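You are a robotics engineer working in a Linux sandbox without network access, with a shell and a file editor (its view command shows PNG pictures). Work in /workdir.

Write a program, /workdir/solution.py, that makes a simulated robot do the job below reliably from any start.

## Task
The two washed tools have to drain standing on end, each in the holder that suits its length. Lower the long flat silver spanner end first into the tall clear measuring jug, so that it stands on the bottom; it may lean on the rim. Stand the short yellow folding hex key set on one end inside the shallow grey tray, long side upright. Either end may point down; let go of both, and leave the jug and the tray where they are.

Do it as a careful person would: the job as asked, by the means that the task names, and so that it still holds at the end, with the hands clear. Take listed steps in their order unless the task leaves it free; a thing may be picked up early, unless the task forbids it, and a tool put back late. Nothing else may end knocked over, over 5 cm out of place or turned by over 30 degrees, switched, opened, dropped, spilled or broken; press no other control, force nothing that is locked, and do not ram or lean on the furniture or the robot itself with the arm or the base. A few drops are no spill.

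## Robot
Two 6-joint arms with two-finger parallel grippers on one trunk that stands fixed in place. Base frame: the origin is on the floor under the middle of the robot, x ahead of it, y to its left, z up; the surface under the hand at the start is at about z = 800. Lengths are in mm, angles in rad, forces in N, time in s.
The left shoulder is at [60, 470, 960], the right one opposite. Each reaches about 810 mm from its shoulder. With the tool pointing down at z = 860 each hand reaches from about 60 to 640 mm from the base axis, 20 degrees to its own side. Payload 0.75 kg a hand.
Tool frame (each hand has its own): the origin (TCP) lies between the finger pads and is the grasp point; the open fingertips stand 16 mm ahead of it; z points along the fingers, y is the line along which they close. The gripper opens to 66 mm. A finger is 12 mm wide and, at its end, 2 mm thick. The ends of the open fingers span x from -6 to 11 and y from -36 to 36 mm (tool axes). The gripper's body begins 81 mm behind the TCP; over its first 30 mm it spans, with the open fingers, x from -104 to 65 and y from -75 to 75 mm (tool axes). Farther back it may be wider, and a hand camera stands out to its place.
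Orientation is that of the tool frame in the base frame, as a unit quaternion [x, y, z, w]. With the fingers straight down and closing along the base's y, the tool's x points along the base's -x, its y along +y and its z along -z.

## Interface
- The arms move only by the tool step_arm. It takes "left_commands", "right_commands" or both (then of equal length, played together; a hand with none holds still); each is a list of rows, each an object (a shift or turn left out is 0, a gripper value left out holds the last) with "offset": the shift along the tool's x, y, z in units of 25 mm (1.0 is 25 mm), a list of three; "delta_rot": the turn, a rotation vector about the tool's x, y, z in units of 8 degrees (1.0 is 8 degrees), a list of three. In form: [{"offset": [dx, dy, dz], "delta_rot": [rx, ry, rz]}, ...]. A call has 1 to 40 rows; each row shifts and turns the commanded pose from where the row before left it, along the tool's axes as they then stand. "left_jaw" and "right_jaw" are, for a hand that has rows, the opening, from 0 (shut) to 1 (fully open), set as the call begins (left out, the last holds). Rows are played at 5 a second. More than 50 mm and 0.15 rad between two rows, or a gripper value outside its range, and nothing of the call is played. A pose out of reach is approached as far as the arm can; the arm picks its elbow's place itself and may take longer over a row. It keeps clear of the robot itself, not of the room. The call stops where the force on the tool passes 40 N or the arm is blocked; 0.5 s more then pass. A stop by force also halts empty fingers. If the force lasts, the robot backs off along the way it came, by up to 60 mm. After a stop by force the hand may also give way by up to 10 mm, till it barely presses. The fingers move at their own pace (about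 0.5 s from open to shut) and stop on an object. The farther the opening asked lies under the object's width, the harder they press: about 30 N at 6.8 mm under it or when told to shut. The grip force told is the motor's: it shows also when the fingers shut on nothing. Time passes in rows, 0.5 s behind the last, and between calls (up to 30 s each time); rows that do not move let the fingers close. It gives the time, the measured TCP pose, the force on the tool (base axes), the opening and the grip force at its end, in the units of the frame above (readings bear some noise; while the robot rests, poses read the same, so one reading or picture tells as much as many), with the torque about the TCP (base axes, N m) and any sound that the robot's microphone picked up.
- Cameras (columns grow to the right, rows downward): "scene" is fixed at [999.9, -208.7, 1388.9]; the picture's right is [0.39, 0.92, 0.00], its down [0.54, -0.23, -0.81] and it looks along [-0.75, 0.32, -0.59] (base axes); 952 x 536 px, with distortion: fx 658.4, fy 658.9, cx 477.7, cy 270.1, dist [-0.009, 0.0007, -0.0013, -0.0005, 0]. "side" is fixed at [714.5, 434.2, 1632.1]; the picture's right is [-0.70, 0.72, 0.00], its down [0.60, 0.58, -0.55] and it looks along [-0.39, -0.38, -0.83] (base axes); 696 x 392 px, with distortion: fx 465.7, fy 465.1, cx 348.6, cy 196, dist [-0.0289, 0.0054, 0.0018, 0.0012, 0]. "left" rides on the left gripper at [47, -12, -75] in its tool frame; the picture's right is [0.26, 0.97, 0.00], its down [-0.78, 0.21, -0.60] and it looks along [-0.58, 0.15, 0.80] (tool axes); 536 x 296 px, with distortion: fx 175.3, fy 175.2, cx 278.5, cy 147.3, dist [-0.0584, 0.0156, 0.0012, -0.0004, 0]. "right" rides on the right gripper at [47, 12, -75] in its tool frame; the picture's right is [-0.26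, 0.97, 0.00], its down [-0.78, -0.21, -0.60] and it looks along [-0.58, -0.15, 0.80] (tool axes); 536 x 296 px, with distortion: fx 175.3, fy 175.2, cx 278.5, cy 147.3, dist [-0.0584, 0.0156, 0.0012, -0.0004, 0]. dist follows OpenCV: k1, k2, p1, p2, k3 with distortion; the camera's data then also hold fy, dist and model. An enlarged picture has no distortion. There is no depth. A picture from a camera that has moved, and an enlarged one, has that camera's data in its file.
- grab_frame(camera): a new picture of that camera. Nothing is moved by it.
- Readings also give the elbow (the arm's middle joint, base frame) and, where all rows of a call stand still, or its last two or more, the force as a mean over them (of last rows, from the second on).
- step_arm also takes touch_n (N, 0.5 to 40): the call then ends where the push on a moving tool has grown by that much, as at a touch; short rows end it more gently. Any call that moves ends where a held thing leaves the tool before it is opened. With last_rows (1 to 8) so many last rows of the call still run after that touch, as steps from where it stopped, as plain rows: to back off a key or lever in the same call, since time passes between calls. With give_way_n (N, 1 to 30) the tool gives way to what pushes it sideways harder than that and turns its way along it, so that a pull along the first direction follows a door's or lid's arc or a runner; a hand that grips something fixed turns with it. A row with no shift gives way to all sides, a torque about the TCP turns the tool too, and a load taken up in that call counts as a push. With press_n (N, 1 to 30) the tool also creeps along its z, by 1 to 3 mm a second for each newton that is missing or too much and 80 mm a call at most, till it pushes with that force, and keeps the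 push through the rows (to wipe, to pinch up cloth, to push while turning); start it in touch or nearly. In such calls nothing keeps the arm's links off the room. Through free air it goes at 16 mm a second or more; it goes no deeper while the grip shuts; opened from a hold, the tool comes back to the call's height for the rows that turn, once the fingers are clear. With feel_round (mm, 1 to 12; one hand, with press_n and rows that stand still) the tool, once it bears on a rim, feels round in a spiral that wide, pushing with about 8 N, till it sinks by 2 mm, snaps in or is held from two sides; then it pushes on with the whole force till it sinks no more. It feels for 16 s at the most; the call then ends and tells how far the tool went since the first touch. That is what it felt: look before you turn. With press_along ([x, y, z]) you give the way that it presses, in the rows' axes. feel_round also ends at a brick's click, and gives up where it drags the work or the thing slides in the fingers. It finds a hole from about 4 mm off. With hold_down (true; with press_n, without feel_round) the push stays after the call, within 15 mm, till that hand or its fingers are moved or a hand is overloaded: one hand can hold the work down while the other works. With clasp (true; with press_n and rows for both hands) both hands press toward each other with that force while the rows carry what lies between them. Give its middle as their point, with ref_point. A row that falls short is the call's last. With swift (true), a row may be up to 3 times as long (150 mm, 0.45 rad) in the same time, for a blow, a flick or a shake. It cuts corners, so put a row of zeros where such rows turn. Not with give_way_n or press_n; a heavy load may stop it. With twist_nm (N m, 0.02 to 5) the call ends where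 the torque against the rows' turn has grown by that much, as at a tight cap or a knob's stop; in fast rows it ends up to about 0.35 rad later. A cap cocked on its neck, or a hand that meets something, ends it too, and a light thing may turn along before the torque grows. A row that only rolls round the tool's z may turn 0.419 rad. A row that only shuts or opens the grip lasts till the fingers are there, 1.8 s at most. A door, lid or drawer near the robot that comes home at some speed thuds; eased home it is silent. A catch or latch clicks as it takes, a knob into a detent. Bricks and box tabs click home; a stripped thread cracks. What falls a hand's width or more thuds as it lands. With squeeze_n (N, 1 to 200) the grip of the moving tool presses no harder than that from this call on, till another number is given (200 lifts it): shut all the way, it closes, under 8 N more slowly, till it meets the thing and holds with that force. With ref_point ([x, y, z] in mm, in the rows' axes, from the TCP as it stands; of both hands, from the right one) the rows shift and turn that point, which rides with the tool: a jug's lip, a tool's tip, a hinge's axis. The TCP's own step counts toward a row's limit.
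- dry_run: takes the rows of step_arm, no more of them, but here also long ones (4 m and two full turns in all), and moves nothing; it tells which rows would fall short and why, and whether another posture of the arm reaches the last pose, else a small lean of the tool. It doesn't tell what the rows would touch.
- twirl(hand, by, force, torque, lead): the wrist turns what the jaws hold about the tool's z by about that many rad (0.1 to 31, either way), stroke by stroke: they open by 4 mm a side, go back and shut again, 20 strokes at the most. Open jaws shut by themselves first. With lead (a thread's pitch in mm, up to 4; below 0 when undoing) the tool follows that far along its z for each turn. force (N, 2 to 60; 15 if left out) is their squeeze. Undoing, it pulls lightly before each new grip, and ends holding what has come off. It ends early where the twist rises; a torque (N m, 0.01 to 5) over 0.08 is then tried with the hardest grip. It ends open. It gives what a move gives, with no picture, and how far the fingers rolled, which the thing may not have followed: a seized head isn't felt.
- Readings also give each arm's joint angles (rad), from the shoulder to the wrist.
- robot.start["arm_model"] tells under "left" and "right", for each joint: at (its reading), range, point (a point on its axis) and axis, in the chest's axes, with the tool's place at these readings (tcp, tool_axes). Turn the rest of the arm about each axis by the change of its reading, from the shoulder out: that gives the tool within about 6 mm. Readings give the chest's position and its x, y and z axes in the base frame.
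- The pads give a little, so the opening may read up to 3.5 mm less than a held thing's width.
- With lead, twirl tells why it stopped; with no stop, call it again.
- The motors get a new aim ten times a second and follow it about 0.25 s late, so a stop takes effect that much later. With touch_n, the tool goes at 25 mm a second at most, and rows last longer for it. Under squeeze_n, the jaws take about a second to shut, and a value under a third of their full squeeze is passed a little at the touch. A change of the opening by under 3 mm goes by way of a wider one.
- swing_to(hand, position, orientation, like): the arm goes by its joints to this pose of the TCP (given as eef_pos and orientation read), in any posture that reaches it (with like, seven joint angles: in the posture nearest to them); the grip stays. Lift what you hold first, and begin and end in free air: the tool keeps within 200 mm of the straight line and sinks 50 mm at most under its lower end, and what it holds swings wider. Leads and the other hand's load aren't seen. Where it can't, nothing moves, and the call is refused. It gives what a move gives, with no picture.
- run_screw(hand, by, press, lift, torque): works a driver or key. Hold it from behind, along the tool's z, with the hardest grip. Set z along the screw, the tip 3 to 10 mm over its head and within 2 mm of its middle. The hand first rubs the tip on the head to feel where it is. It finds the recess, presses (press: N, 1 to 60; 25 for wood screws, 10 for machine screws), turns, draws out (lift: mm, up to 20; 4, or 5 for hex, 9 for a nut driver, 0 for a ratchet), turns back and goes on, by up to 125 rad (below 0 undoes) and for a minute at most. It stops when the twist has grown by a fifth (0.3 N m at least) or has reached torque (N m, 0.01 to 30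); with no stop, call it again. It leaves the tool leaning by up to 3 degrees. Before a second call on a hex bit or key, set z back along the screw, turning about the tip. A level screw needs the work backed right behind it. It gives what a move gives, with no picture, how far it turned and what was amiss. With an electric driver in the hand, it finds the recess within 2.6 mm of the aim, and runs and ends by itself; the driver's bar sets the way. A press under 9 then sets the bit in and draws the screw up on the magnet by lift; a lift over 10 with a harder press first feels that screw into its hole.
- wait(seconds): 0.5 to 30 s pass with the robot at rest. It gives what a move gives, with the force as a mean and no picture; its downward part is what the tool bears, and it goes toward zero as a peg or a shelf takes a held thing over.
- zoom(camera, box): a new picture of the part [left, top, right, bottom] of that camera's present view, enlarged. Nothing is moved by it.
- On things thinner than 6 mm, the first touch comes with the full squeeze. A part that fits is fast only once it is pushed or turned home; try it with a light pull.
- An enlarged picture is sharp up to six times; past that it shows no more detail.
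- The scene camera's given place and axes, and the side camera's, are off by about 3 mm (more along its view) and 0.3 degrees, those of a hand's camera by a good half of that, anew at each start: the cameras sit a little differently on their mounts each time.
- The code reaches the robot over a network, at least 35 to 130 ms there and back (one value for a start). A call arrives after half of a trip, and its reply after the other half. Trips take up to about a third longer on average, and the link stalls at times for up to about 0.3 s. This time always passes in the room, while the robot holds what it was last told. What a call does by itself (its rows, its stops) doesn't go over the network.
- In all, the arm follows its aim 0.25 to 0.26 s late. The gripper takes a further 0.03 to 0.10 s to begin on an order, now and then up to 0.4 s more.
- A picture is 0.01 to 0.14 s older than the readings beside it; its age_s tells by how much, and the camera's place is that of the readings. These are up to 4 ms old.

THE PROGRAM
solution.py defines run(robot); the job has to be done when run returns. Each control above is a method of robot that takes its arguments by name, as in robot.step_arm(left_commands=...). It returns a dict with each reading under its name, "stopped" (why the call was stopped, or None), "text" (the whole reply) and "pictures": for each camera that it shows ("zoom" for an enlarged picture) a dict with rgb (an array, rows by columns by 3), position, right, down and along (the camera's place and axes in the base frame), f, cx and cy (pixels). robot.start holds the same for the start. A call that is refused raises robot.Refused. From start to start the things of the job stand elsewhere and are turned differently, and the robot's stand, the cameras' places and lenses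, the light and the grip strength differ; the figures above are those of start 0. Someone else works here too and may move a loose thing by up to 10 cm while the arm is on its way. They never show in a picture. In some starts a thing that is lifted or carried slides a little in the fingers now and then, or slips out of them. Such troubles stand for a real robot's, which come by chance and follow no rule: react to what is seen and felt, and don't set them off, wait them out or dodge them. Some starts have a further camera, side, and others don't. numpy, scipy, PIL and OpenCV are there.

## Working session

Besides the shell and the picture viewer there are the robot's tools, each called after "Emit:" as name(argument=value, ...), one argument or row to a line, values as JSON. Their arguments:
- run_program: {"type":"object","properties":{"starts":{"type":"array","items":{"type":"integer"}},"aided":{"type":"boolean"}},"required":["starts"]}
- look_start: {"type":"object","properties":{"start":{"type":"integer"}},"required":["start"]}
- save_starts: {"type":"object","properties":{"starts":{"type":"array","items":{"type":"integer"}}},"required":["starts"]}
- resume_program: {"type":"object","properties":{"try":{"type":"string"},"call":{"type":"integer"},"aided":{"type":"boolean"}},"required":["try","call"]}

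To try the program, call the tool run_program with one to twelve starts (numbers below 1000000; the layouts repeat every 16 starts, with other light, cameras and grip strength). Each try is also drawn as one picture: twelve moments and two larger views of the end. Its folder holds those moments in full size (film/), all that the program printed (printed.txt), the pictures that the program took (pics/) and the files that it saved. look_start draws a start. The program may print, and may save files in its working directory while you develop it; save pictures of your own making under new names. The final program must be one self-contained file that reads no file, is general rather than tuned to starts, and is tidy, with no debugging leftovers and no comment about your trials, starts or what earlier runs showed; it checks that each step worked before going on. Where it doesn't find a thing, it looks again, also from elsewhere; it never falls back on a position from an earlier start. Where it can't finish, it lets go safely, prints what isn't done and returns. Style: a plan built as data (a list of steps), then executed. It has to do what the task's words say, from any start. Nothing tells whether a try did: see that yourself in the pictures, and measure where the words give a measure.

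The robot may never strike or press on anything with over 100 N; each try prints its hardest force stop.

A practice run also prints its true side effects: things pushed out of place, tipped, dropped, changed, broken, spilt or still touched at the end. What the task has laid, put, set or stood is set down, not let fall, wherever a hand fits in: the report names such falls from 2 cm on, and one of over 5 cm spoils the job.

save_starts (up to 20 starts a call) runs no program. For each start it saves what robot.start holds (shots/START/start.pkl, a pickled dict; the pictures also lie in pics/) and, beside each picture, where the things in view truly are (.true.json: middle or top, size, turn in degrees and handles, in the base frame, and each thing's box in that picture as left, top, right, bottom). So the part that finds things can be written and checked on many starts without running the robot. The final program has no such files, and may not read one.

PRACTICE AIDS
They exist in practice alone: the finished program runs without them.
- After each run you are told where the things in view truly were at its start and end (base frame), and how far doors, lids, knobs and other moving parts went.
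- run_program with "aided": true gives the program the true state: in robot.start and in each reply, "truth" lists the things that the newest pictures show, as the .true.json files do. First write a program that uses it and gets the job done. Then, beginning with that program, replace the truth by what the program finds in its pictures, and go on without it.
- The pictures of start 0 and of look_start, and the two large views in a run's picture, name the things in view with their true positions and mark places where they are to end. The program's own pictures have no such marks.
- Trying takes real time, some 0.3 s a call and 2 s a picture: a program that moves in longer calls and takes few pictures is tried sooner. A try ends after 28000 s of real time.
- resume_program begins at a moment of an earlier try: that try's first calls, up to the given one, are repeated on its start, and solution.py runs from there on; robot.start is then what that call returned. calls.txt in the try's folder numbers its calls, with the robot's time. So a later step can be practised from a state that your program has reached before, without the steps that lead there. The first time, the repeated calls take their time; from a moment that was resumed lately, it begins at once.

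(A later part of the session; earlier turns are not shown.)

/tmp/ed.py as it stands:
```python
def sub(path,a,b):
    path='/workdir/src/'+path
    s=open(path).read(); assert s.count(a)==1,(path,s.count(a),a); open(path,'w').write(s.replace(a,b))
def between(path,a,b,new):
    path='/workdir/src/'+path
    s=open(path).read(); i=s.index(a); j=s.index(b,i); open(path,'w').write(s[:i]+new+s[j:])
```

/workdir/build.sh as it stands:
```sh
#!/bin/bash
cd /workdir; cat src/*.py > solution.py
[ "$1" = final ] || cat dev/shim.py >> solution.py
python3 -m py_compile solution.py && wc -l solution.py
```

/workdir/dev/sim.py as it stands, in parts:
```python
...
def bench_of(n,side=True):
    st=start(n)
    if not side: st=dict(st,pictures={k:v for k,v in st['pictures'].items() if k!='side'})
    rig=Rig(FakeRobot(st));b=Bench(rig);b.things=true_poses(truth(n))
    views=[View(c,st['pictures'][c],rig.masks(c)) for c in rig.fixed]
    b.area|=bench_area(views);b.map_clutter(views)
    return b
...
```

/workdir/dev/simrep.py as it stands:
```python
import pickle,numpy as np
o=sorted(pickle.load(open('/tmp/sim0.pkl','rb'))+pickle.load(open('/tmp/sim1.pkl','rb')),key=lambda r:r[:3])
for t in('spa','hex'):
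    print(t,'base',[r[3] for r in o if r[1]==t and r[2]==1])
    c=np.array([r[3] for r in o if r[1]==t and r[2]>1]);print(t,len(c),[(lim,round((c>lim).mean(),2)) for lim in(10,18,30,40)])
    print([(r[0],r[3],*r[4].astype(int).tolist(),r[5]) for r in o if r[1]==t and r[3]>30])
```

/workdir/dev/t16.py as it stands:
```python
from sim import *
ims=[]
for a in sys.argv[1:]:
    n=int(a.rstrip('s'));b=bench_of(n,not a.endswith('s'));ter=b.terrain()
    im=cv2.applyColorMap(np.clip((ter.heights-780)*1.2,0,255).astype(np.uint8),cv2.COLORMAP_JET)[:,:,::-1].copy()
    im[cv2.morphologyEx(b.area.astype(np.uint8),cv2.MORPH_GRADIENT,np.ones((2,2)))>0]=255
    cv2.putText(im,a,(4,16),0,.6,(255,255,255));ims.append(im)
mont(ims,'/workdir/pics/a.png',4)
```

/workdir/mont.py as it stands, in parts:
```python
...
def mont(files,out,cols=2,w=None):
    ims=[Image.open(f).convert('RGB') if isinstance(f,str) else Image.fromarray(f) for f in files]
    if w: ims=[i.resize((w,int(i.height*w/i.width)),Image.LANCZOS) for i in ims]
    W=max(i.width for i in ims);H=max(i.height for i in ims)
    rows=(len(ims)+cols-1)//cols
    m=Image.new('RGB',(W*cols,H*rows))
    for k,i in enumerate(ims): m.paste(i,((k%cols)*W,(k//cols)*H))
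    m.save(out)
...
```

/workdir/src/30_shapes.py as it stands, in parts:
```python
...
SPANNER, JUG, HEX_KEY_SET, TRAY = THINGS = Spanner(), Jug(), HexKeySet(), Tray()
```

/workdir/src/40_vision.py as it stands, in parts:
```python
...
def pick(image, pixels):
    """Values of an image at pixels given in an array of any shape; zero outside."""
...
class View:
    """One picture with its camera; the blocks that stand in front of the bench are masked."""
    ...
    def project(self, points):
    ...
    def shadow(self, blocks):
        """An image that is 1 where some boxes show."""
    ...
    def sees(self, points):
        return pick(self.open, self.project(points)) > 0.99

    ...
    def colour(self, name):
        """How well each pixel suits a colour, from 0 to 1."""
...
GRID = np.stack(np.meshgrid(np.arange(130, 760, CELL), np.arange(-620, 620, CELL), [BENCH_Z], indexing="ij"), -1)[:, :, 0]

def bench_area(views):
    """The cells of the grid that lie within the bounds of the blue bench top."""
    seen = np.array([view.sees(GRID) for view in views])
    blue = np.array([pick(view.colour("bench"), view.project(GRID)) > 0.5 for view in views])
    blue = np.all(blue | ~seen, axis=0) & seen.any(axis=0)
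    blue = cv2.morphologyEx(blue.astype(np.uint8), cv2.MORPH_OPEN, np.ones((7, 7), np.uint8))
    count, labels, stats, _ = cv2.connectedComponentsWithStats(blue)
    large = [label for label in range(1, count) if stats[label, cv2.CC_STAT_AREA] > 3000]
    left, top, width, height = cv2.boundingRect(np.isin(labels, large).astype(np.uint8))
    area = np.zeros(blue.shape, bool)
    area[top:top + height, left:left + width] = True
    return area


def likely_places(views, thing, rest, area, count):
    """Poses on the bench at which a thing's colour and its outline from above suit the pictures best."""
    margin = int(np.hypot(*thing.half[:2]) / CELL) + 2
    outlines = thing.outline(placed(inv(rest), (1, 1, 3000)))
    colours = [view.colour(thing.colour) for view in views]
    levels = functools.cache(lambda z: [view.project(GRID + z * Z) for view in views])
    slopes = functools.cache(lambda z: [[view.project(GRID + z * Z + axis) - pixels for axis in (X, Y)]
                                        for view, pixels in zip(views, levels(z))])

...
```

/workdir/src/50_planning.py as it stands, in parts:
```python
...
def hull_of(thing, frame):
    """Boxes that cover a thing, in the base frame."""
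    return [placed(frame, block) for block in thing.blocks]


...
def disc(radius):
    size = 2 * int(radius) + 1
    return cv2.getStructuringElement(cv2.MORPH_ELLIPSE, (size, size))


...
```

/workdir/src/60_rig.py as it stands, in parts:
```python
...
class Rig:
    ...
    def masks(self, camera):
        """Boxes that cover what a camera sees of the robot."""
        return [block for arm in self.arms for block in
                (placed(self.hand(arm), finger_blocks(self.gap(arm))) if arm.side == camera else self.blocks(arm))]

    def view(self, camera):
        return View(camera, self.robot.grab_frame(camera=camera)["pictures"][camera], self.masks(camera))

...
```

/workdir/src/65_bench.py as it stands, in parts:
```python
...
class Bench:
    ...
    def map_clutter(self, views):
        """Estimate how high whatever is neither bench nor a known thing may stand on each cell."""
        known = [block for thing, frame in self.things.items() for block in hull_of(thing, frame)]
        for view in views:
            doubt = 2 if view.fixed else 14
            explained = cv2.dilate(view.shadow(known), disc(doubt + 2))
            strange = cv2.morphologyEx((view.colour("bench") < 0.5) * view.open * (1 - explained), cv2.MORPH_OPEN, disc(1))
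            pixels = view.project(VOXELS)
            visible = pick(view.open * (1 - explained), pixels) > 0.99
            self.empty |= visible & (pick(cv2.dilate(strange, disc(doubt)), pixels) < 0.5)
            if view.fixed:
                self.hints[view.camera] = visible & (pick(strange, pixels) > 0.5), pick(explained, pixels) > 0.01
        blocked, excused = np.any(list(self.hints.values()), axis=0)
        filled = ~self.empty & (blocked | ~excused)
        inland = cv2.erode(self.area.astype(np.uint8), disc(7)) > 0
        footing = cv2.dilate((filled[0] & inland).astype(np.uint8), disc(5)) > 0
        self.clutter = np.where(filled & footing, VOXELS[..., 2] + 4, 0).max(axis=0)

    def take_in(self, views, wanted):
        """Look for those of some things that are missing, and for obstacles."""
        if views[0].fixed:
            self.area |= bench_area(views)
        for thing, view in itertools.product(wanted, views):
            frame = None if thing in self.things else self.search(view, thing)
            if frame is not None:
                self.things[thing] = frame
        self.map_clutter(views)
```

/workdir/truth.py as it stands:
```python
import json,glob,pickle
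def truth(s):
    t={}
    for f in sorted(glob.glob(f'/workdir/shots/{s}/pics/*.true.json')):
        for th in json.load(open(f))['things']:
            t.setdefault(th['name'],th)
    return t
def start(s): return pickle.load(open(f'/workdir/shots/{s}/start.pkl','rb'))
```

View /workdir/pics/a.png

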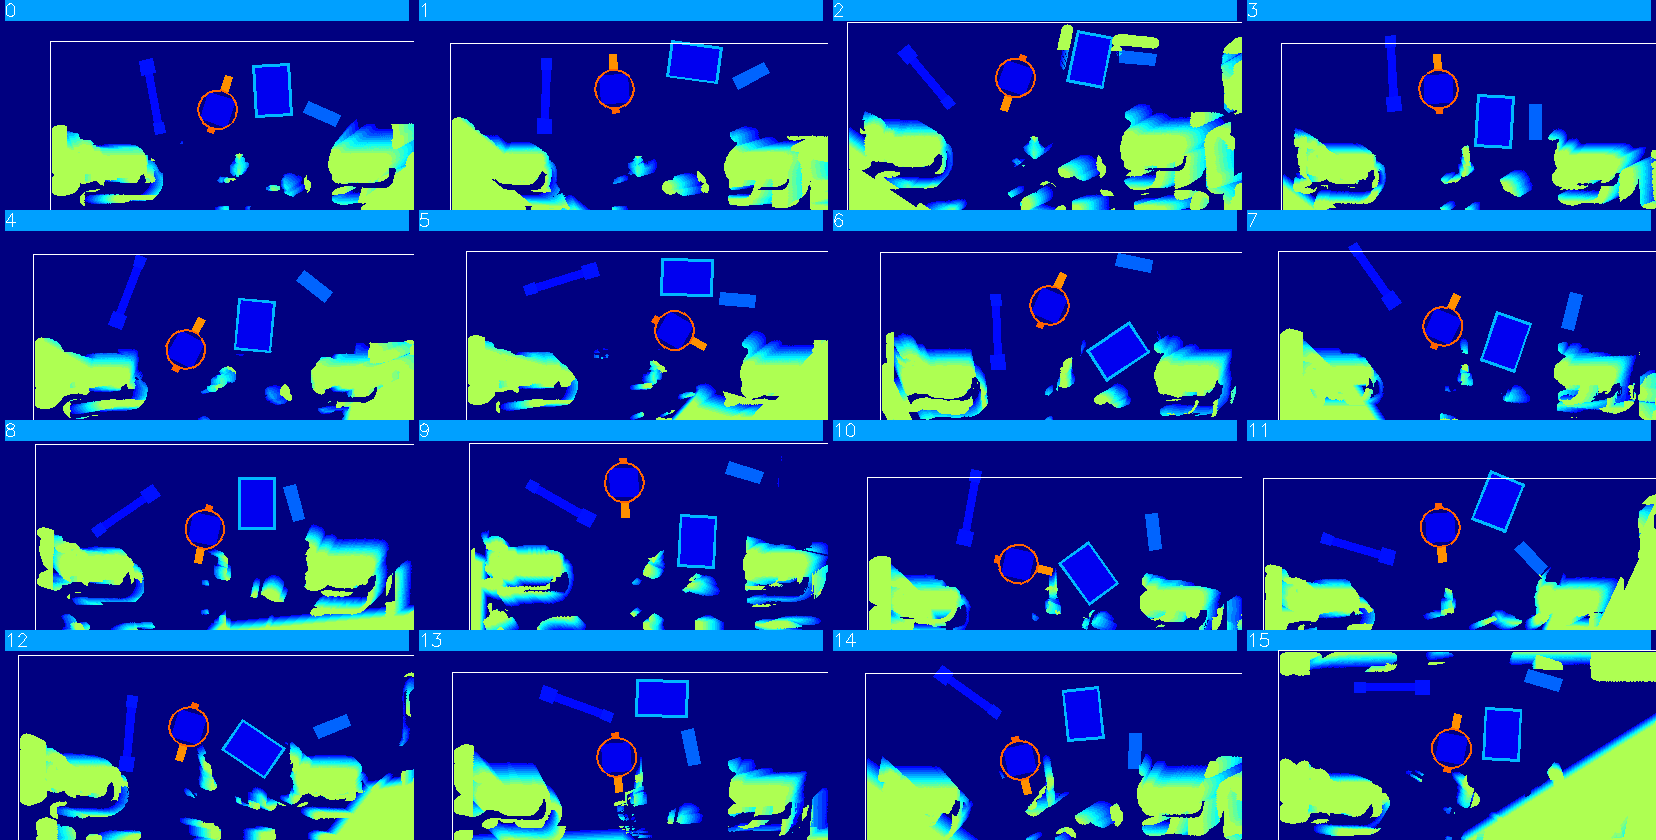

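```bash
cd /workdir/dev; cat > t18.py <<'E'
from sim import *
ims=[]
for a in sys.argv[1:]:
    n=int(a.rstrip('s'));b=bench_of(n,not a.endswith('s'));st=start(n)
    for c in b.rig.fixed:
        v=View(c,st['pictures'][c],b.rig.masks(c));px=v.project(GRID)
        im=pick(v.picture['rgb'],px).copy()
        op=pick(v.open,px)>.99
        im[~op]//=3
        im[cv2.morphologyEx(b.area.astype(np.uint8),cv2.MORPH_GRADIENT,np.ones((2,2)))>0]=255
        cv2.putText(im,a+c,(4,200),0,.6,(255,255,255))
        ims.append(im)
mont(ims,'/workdir/pics/a.png',4)
E
python3 t18.py 2 15 3 12 10 11 1 14; python3 - <<'E'
import sys; sys.path[:0]=['/workdir','/workdir/dev']
from truth import truth
for n in (0,2,15):
    print(n,{k:(v.get('centre') or v.get('top'),v.get('size')) for k,v in truth(n).items()})
E
```

```text
0 {'spanner': ([419.0, -162.0, 805.0], [225.0, 41.0, 12.0]), 'jug': ([458.0, 32.0, 804.0], [72.0, 72.0]), 'hex key set': ([470.0, 345.0, 814.0], [105.0, 36.0, 28.0]), 'clip tray': ([400.0, 196.0, 804.0], [99.0, 144.0]), 'measuring jug': ([444.0, 36.0, 872.0], [173.0, 120.0, 145.0]), 'hose clips tray': ([400.0, 196.0, 822.0], [105.0, 150.0, 45.0]), 'test front clamp lever': ([595.0, 100.0, 851.0], None), 'test front clamp arm': ([637.0, 100.0, 845.0], None), 'loose bypass pump outlet elbow': ([553.0, 371.0, 851.0], None), 'pressure switch pump': ([614.0, -291.0, 847.0], [217.0, 106.0, 95.0]), 'loose switch pump outlet elbow': ([553.0, -364.0, 851.0], None), 'black pump lead': ([692.0, -197.0, 806.0], None), 'red pump lead': ([689.0, -203.0, 806.0], None), 'long brass hose barb': ([546.0, -393.0, 851.0], [21.0, 18.0, 37.0])}
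2 {'spanner': ([362.0, -323.0, 805.0], [225.0, 41.0, 12.0]), 'jug': ([362.0, -59.0, 804.0], [72.0, 72.0]), 'hex key set': ([303.0, 308.0, 814.0], [105.0, 36.0, 28.0]), 'clip tray': ([307.0, 165.0, 804.0], [99.0, 144.0]), 'measuring jug': ([376.0, -64.0, 872.0], [173.0, 120.0, 145.0]), 'hose clips tray': ([307.0, 165.0, 822.0], [105.0, 150.0, 45.0]), 'loose bypass pump outlet elbow': ([503.0, 271.0, 851.0], None), 'test front clamp lever': ([545.0, 0.0, 851.0], None), 'test front clamp arm': ([587.0, 0.0, 845.0], None), 'bypass pump': ([565.0, 355.0, 847.0], [196.0, 104.0, 95.0]), 'loose bypass pump inlet elbow': ([627.0, 271.0, 851.0], None)}
15 {'spanner': ([300.0, -171.0, 805.0], [225.0, 41.0, 12.0]), 'jug': ([484.0, 7.0, 804.0], [72.0, 72.0]), 'hex key set': ([280.0, 283.0, 814.0], [105.0, 36.0, 28.0]), 'clip tray': ([441.0, 159.0, 804.0], [99.0, 144.0]), 'hose clips tray': ([441.0, 159.0, 822.0], [105.0, 150.0, 45.0]), 'measuring jug': ([470.0, 10.0, 872.0], [173.0, 120.0, 145.0]), 'loose bypass pump outlet elbow': ([553.0, 321.0, 851.0], None), 'test front clamp lever': ([595.0, 50.0, 851.0], None), 'bypass pump': ([615.0, 405.0, 847.0], [196.0, 104.0, 95.0]), 'loose bypass pump inlet elbow': ([677.0, 321.0, 851.0], None), 'test front clamp arm': ([637.0, 50.0, 845.0], None), 'loose bypass pump connector': ([723.0, 358.0, 807.0], [15.0, 19.0, 36.0])}
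```

View /workdir/pics/a.png

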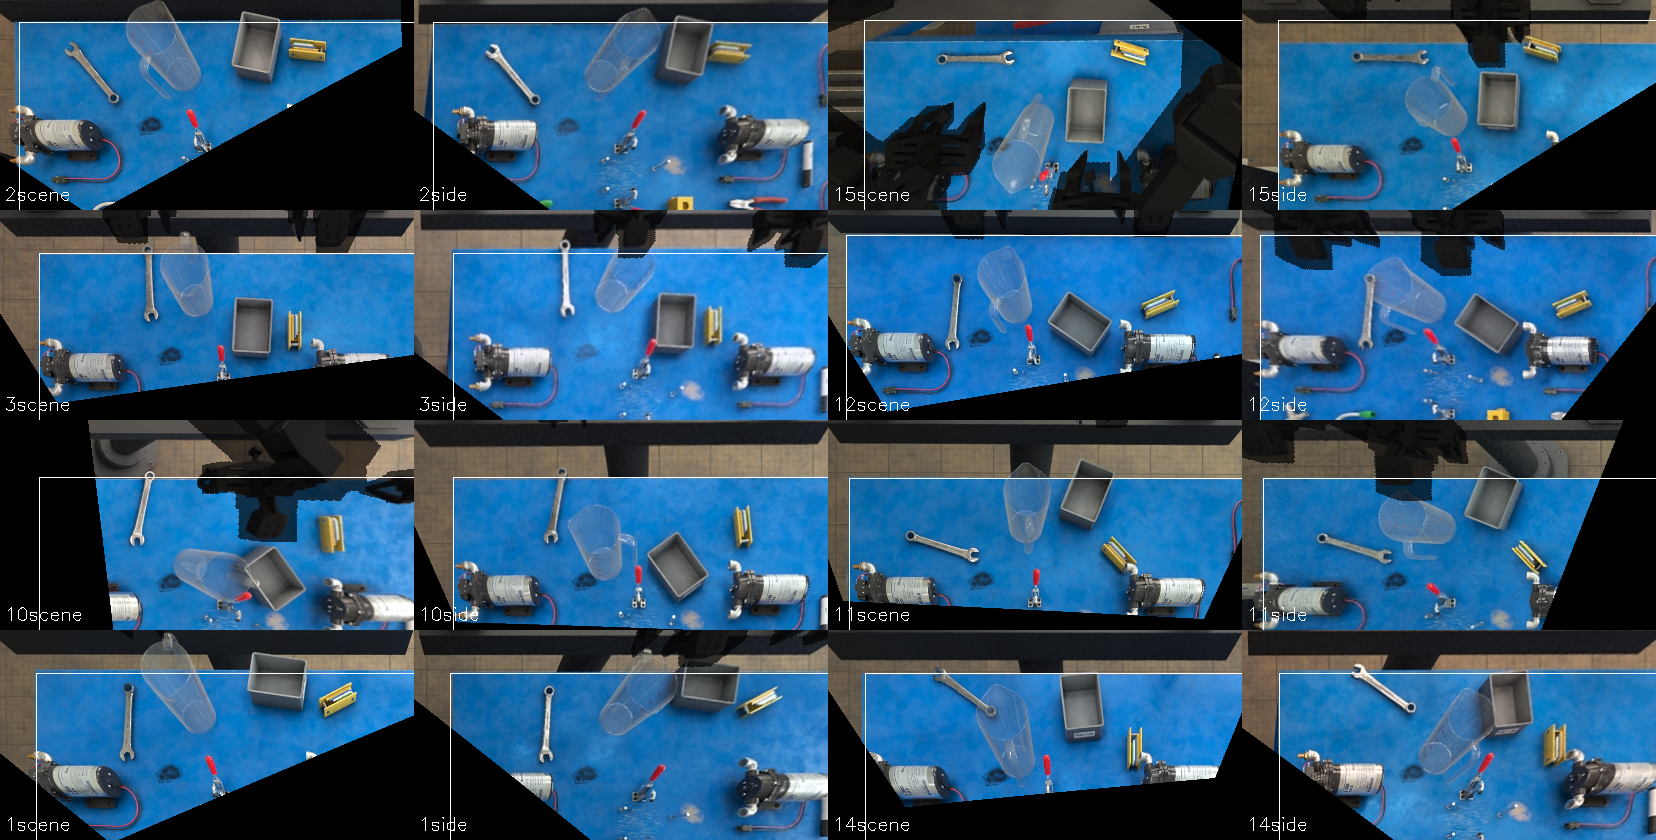

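```bash
cd /workdir; python3 - <<'E'
import sys; sys.path.insert(0,'/tmp')
from ed import *
between('40_vision.py','def bench_area','def likely_places','''def bench_area(views):
    """The cells of the grid that lie within the bounds of the blue bench top."""
    seen = np.array([view.sees(GRID) for view in views])
    blue = np.array([pick(view.colour("bench"), view.project(GRID)) > 0.5 for view in views])
    seen, blue = seen.any(axis=0), np.all(blue | ~seen, axis=0) & seen.any(axis=0)
    bounds = []
    for axis in (1, 0):
        lines = (blue.sum(axis) > 0.35 * seen.sum(axis)) & (blue.sum(axis) > 25)
        bounds.append(np.maximum.accumulate(lines) & np.maximum.accumulate(lines[::-1])[::-1])
    return np.outer(*bounds)


''')
sub('65_bench.py','disc(doubt + 2))','disc(doubt + 4))')
E
cd dev; python3 t16.py 0 1 2 3 4 5 6 7 8 9 10 11 12 13 14 15 0s 1s 2s 3s 4s 5s 6s 7s 8s 9s 10s 11s 12s 13s 14s 15s
```

```text
(no output)
```

View /workdir/pics/a.png

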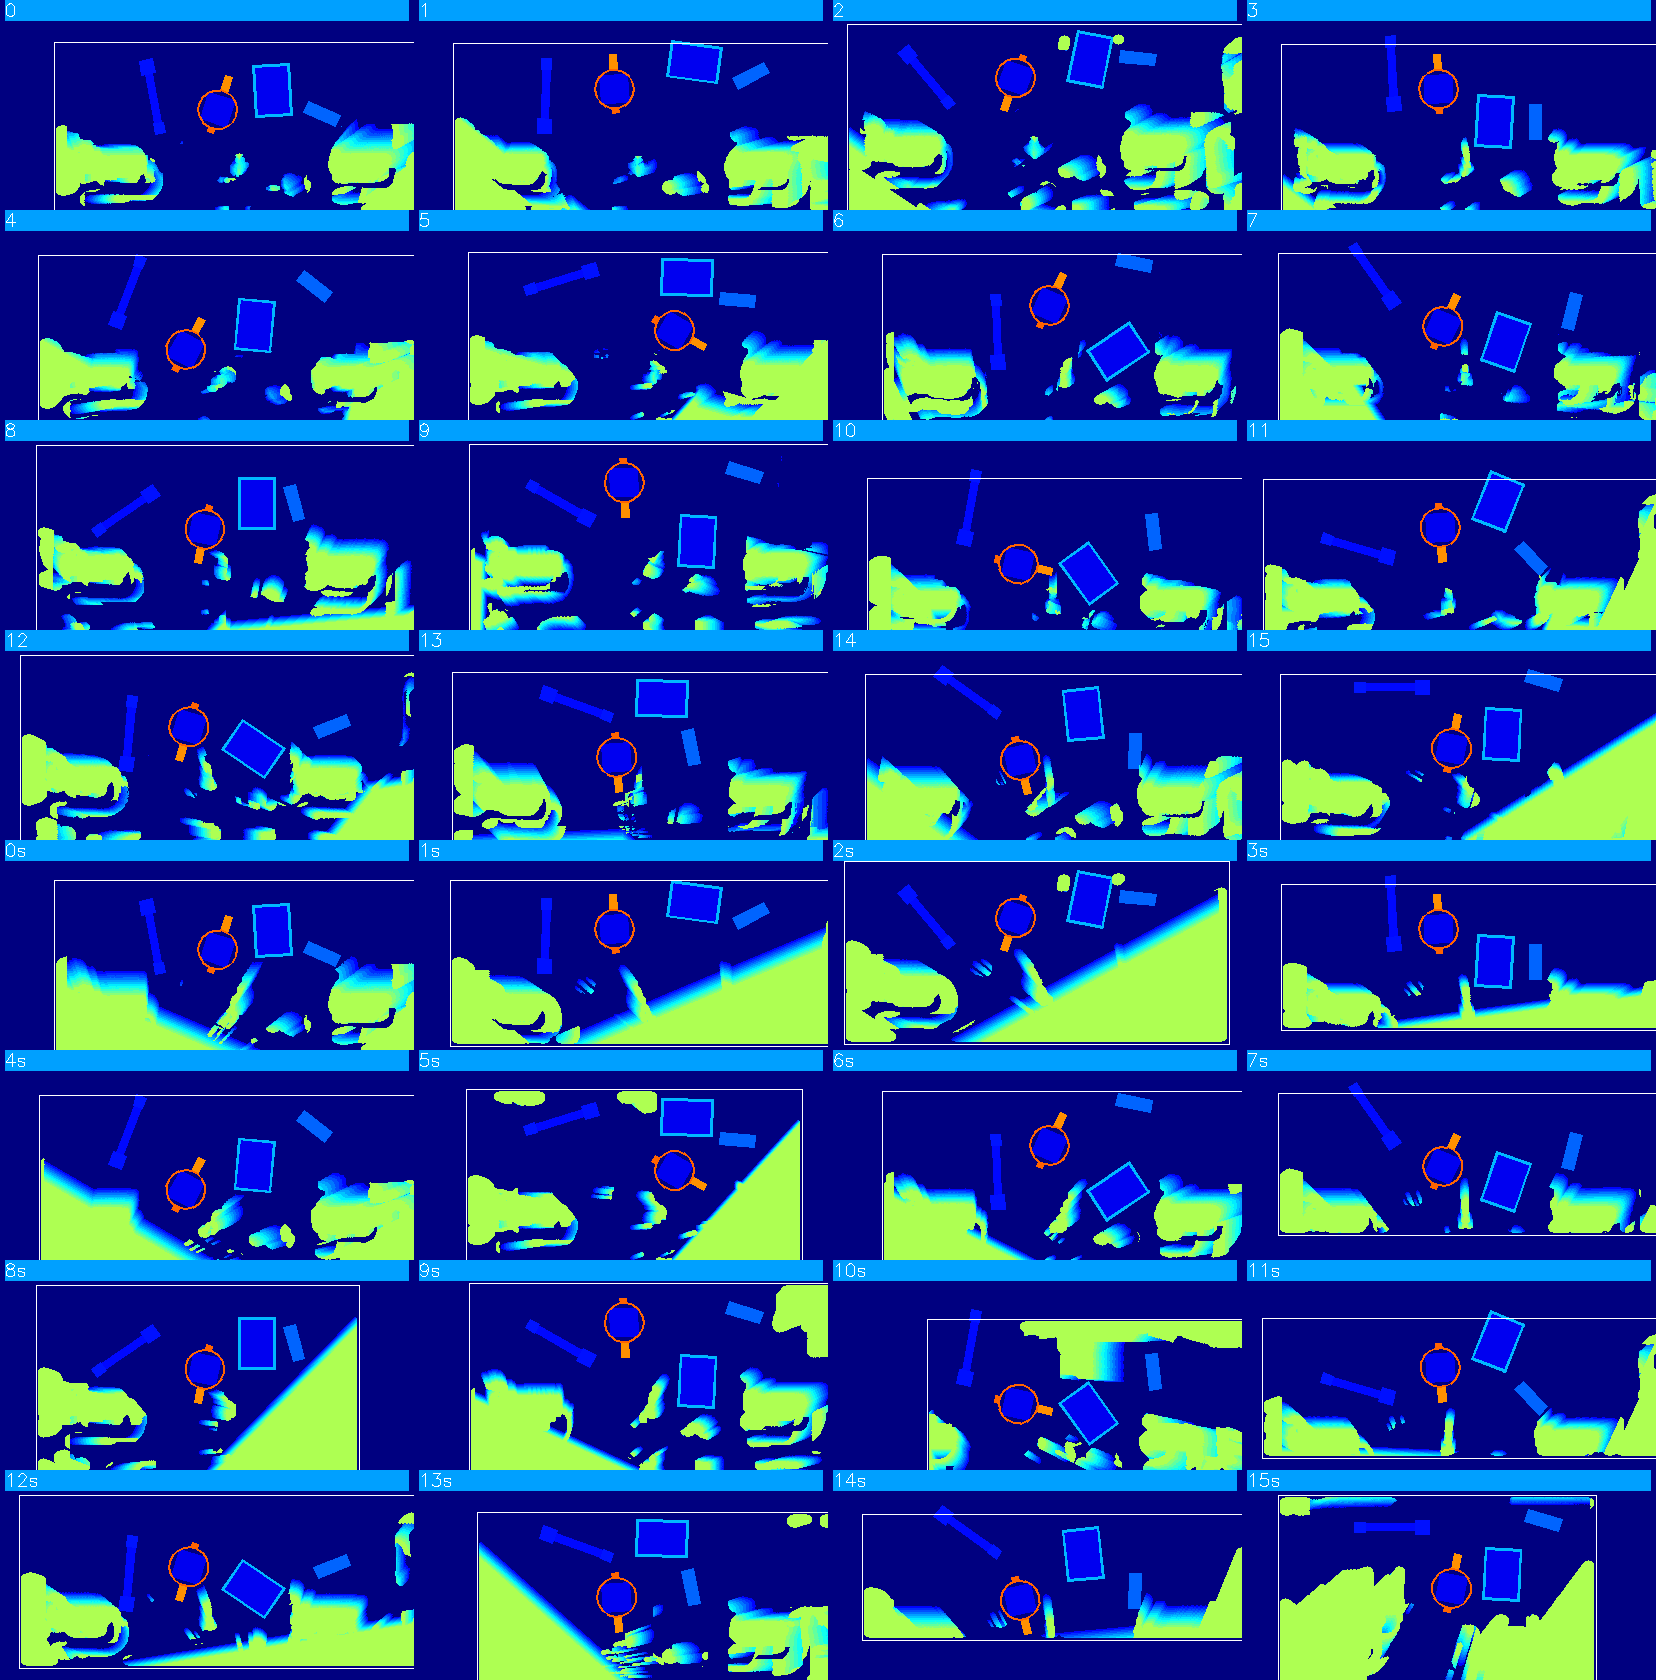

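```bash
cd /workdir; python3 - <<'E'
import sys; sys.path.insert(0,'/tmp')
from ed import *
between('40_vision.py','def bench_area','def likely_places','''def bench_area(views):
    """The cells of the grid that are not seen to lie beyond the edges of the blue bench top."""
    seen = np.array([view.sees(GRID) for view in views])
    blue = np.array([pick(view.colour("bench"), view.project(GRID)) > 0.5 for view in views])
    seen, blue = seen.any(axis=0), np.all(blue | ~seen, axis=0)
    area = np.ones(seen.shape, bool)
    for axis in (1, 0):
        count = (area & seen).sum(axis)
        lines = np.flatnonzero((count > 25) & ((area & seen & blue).sum(axis) > 0.35 * count))
        if len(lines):
            beyond = count > 25
            beyond[lines[0]:lines[-1] + 1] = False
            area &= np.expand_dims(~beyond & (np.cumsum(beyond) == beyond[:lines[0]].sum()), axis)
    return area


''')
sub('65_bench.py','self.area |= bench_area(views)','self.area = bench_area(views)')
E
cd dev; sed -i 's/b.area|=bench_area/b.area=bench_area/' sim.py; cat > t19.py <<'E'
from sim import *
n=2;b=bench_of(n);st=start(n);known=[bl for t,f in b.things.items() for bl in hull_of(t,f)]
ims=[]
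for c in b.rig.fixed:
    v=View(c,st['pictures'][c],b.rig.masks(c))
    ex=cv2.dilate(v.shadow(known),disc(6))
    strange=cv2.morphologyEx((v.colour("bench") < 0.5) * v.open * (1 - ex), cv2.MORPH_OPEN, disc(1))
    im=v.picture['rgb'].copy();im[strange>.5,0]=255;im[ex>.5,1]=160
    u=v.project(b.things[TRAY][:3,3]).astype(int)
    ims.append(cv2.resize(im[max(0,u[1]-110):u[1]+70,max(0,u[0]-130):u[0]+130],None,fx=3,fy=3,interpolation=0))
mont(ims,'/workdir/pics/a.png',2)
E
python3 t19.py
```

```text
(no output)
```

View /workdir/pics/a.png

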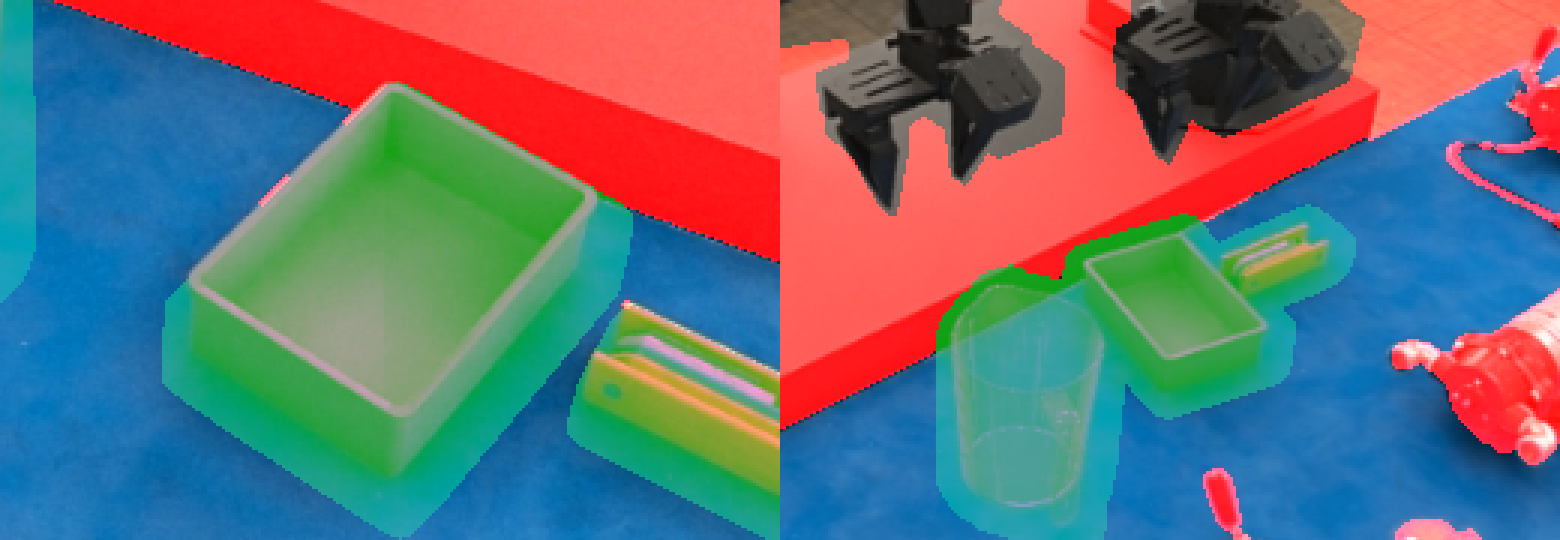

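```bash
cd /workdir; python3 - <<'E'
import sys; sys.path.insert(0,'/tmp')
from ed import *
sub('65_bench.py','cv2.MORPH_OPEN, disc(1))','cv2.MORPH_OPEN, disc(2))')
E
cd dev; python3 t16.py 2 15 13 7 2s 5s 7s 8s 10s 14s 15s 13s; (python3 sim.py 0 & python3 sim.py 1; wait; python3 simrep.py)
```

```text
spa base [3.1, 2.6, 3.3, 2.5, 2.2, 2.2, 3.0, 3.5, 3.0, 3.1, 3.0, 2.9, 2.9, 3.1, 4.2, 2.6]
spa 112 [(10, np.float64(0.1)), (18, np.float64(0.07)), (30, np.float64(0.05)), (40, np.float64(0.05))]
[(5, inf, 374, -270, 97), (5, inf, 419, -147, 78), (5, inf, 382, -220, 83), (5, inf, 399, -243, 41), (6, inf, 459, -41, 14), (12, inf, 505, -176, -9)]
hex base [2.3, 2.0, 1.7, 2.1, 1.7, 1.8, 2.3, 9.7, 22.0, 1.7, 2.1, 2.6, 1.7, 2.2, 2.2, 2.7]
hex 112 [(10, np.float64(0.06)), (18, np.float64(0.05)), (30, np.float64(0.03)), (40, np.float64(0.01))]
[(0, inf, 564, 305, 126), (0, 32.4, 546, 309, 106), (3, 38.3, 529, 218, -1)]
```

View /workdir/pics/a.png

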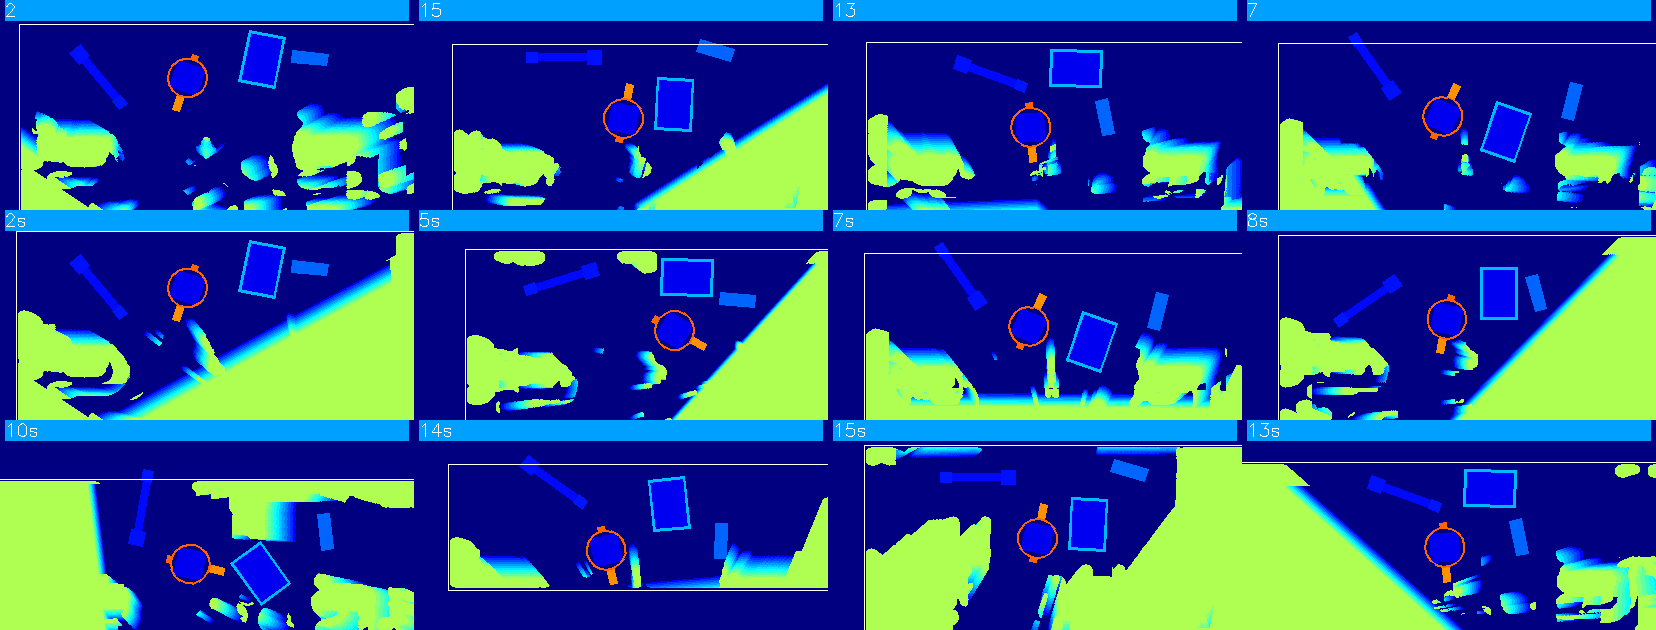

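```bash
cd /workdir; python3 - <<'E'
import sys; sys.path.insert(0,'/tmp')
from ed import *
between('40_vision.py','def bench_area','def likely_places','''def bench_area(views):
    """The cells of the grid that are not seen to lie beyond the near or the right edge of the blue bench top."""
    seen = np.array([view.sees(GRID) for view in views])
    blue = np.array([pick(view.colour("bench"), view.project(GRID)) > 0.5 for view in views])
    seen, blue = seen.any(axis=0), np.all(blue | ~seen, axis=0)
    area = np.ones(seen.shape, bool)
    for axis in (1, 0):
        count = (area & seen).sum(axis)
        first = np.argmax((count > 25) & ((area & seen & blue).sum(axis) > 0.35 * count))
        edge = np.flatnonzero(count[:first] > 25).max(initial=-1)
        area &= np.expand_dims(np.arange(len(count)) > edge, axis)
    return area


''')
E
./build.sh; cd dev; python3 t16.py 15 14s 10s 13s
```

```text
1397 solution.py
```

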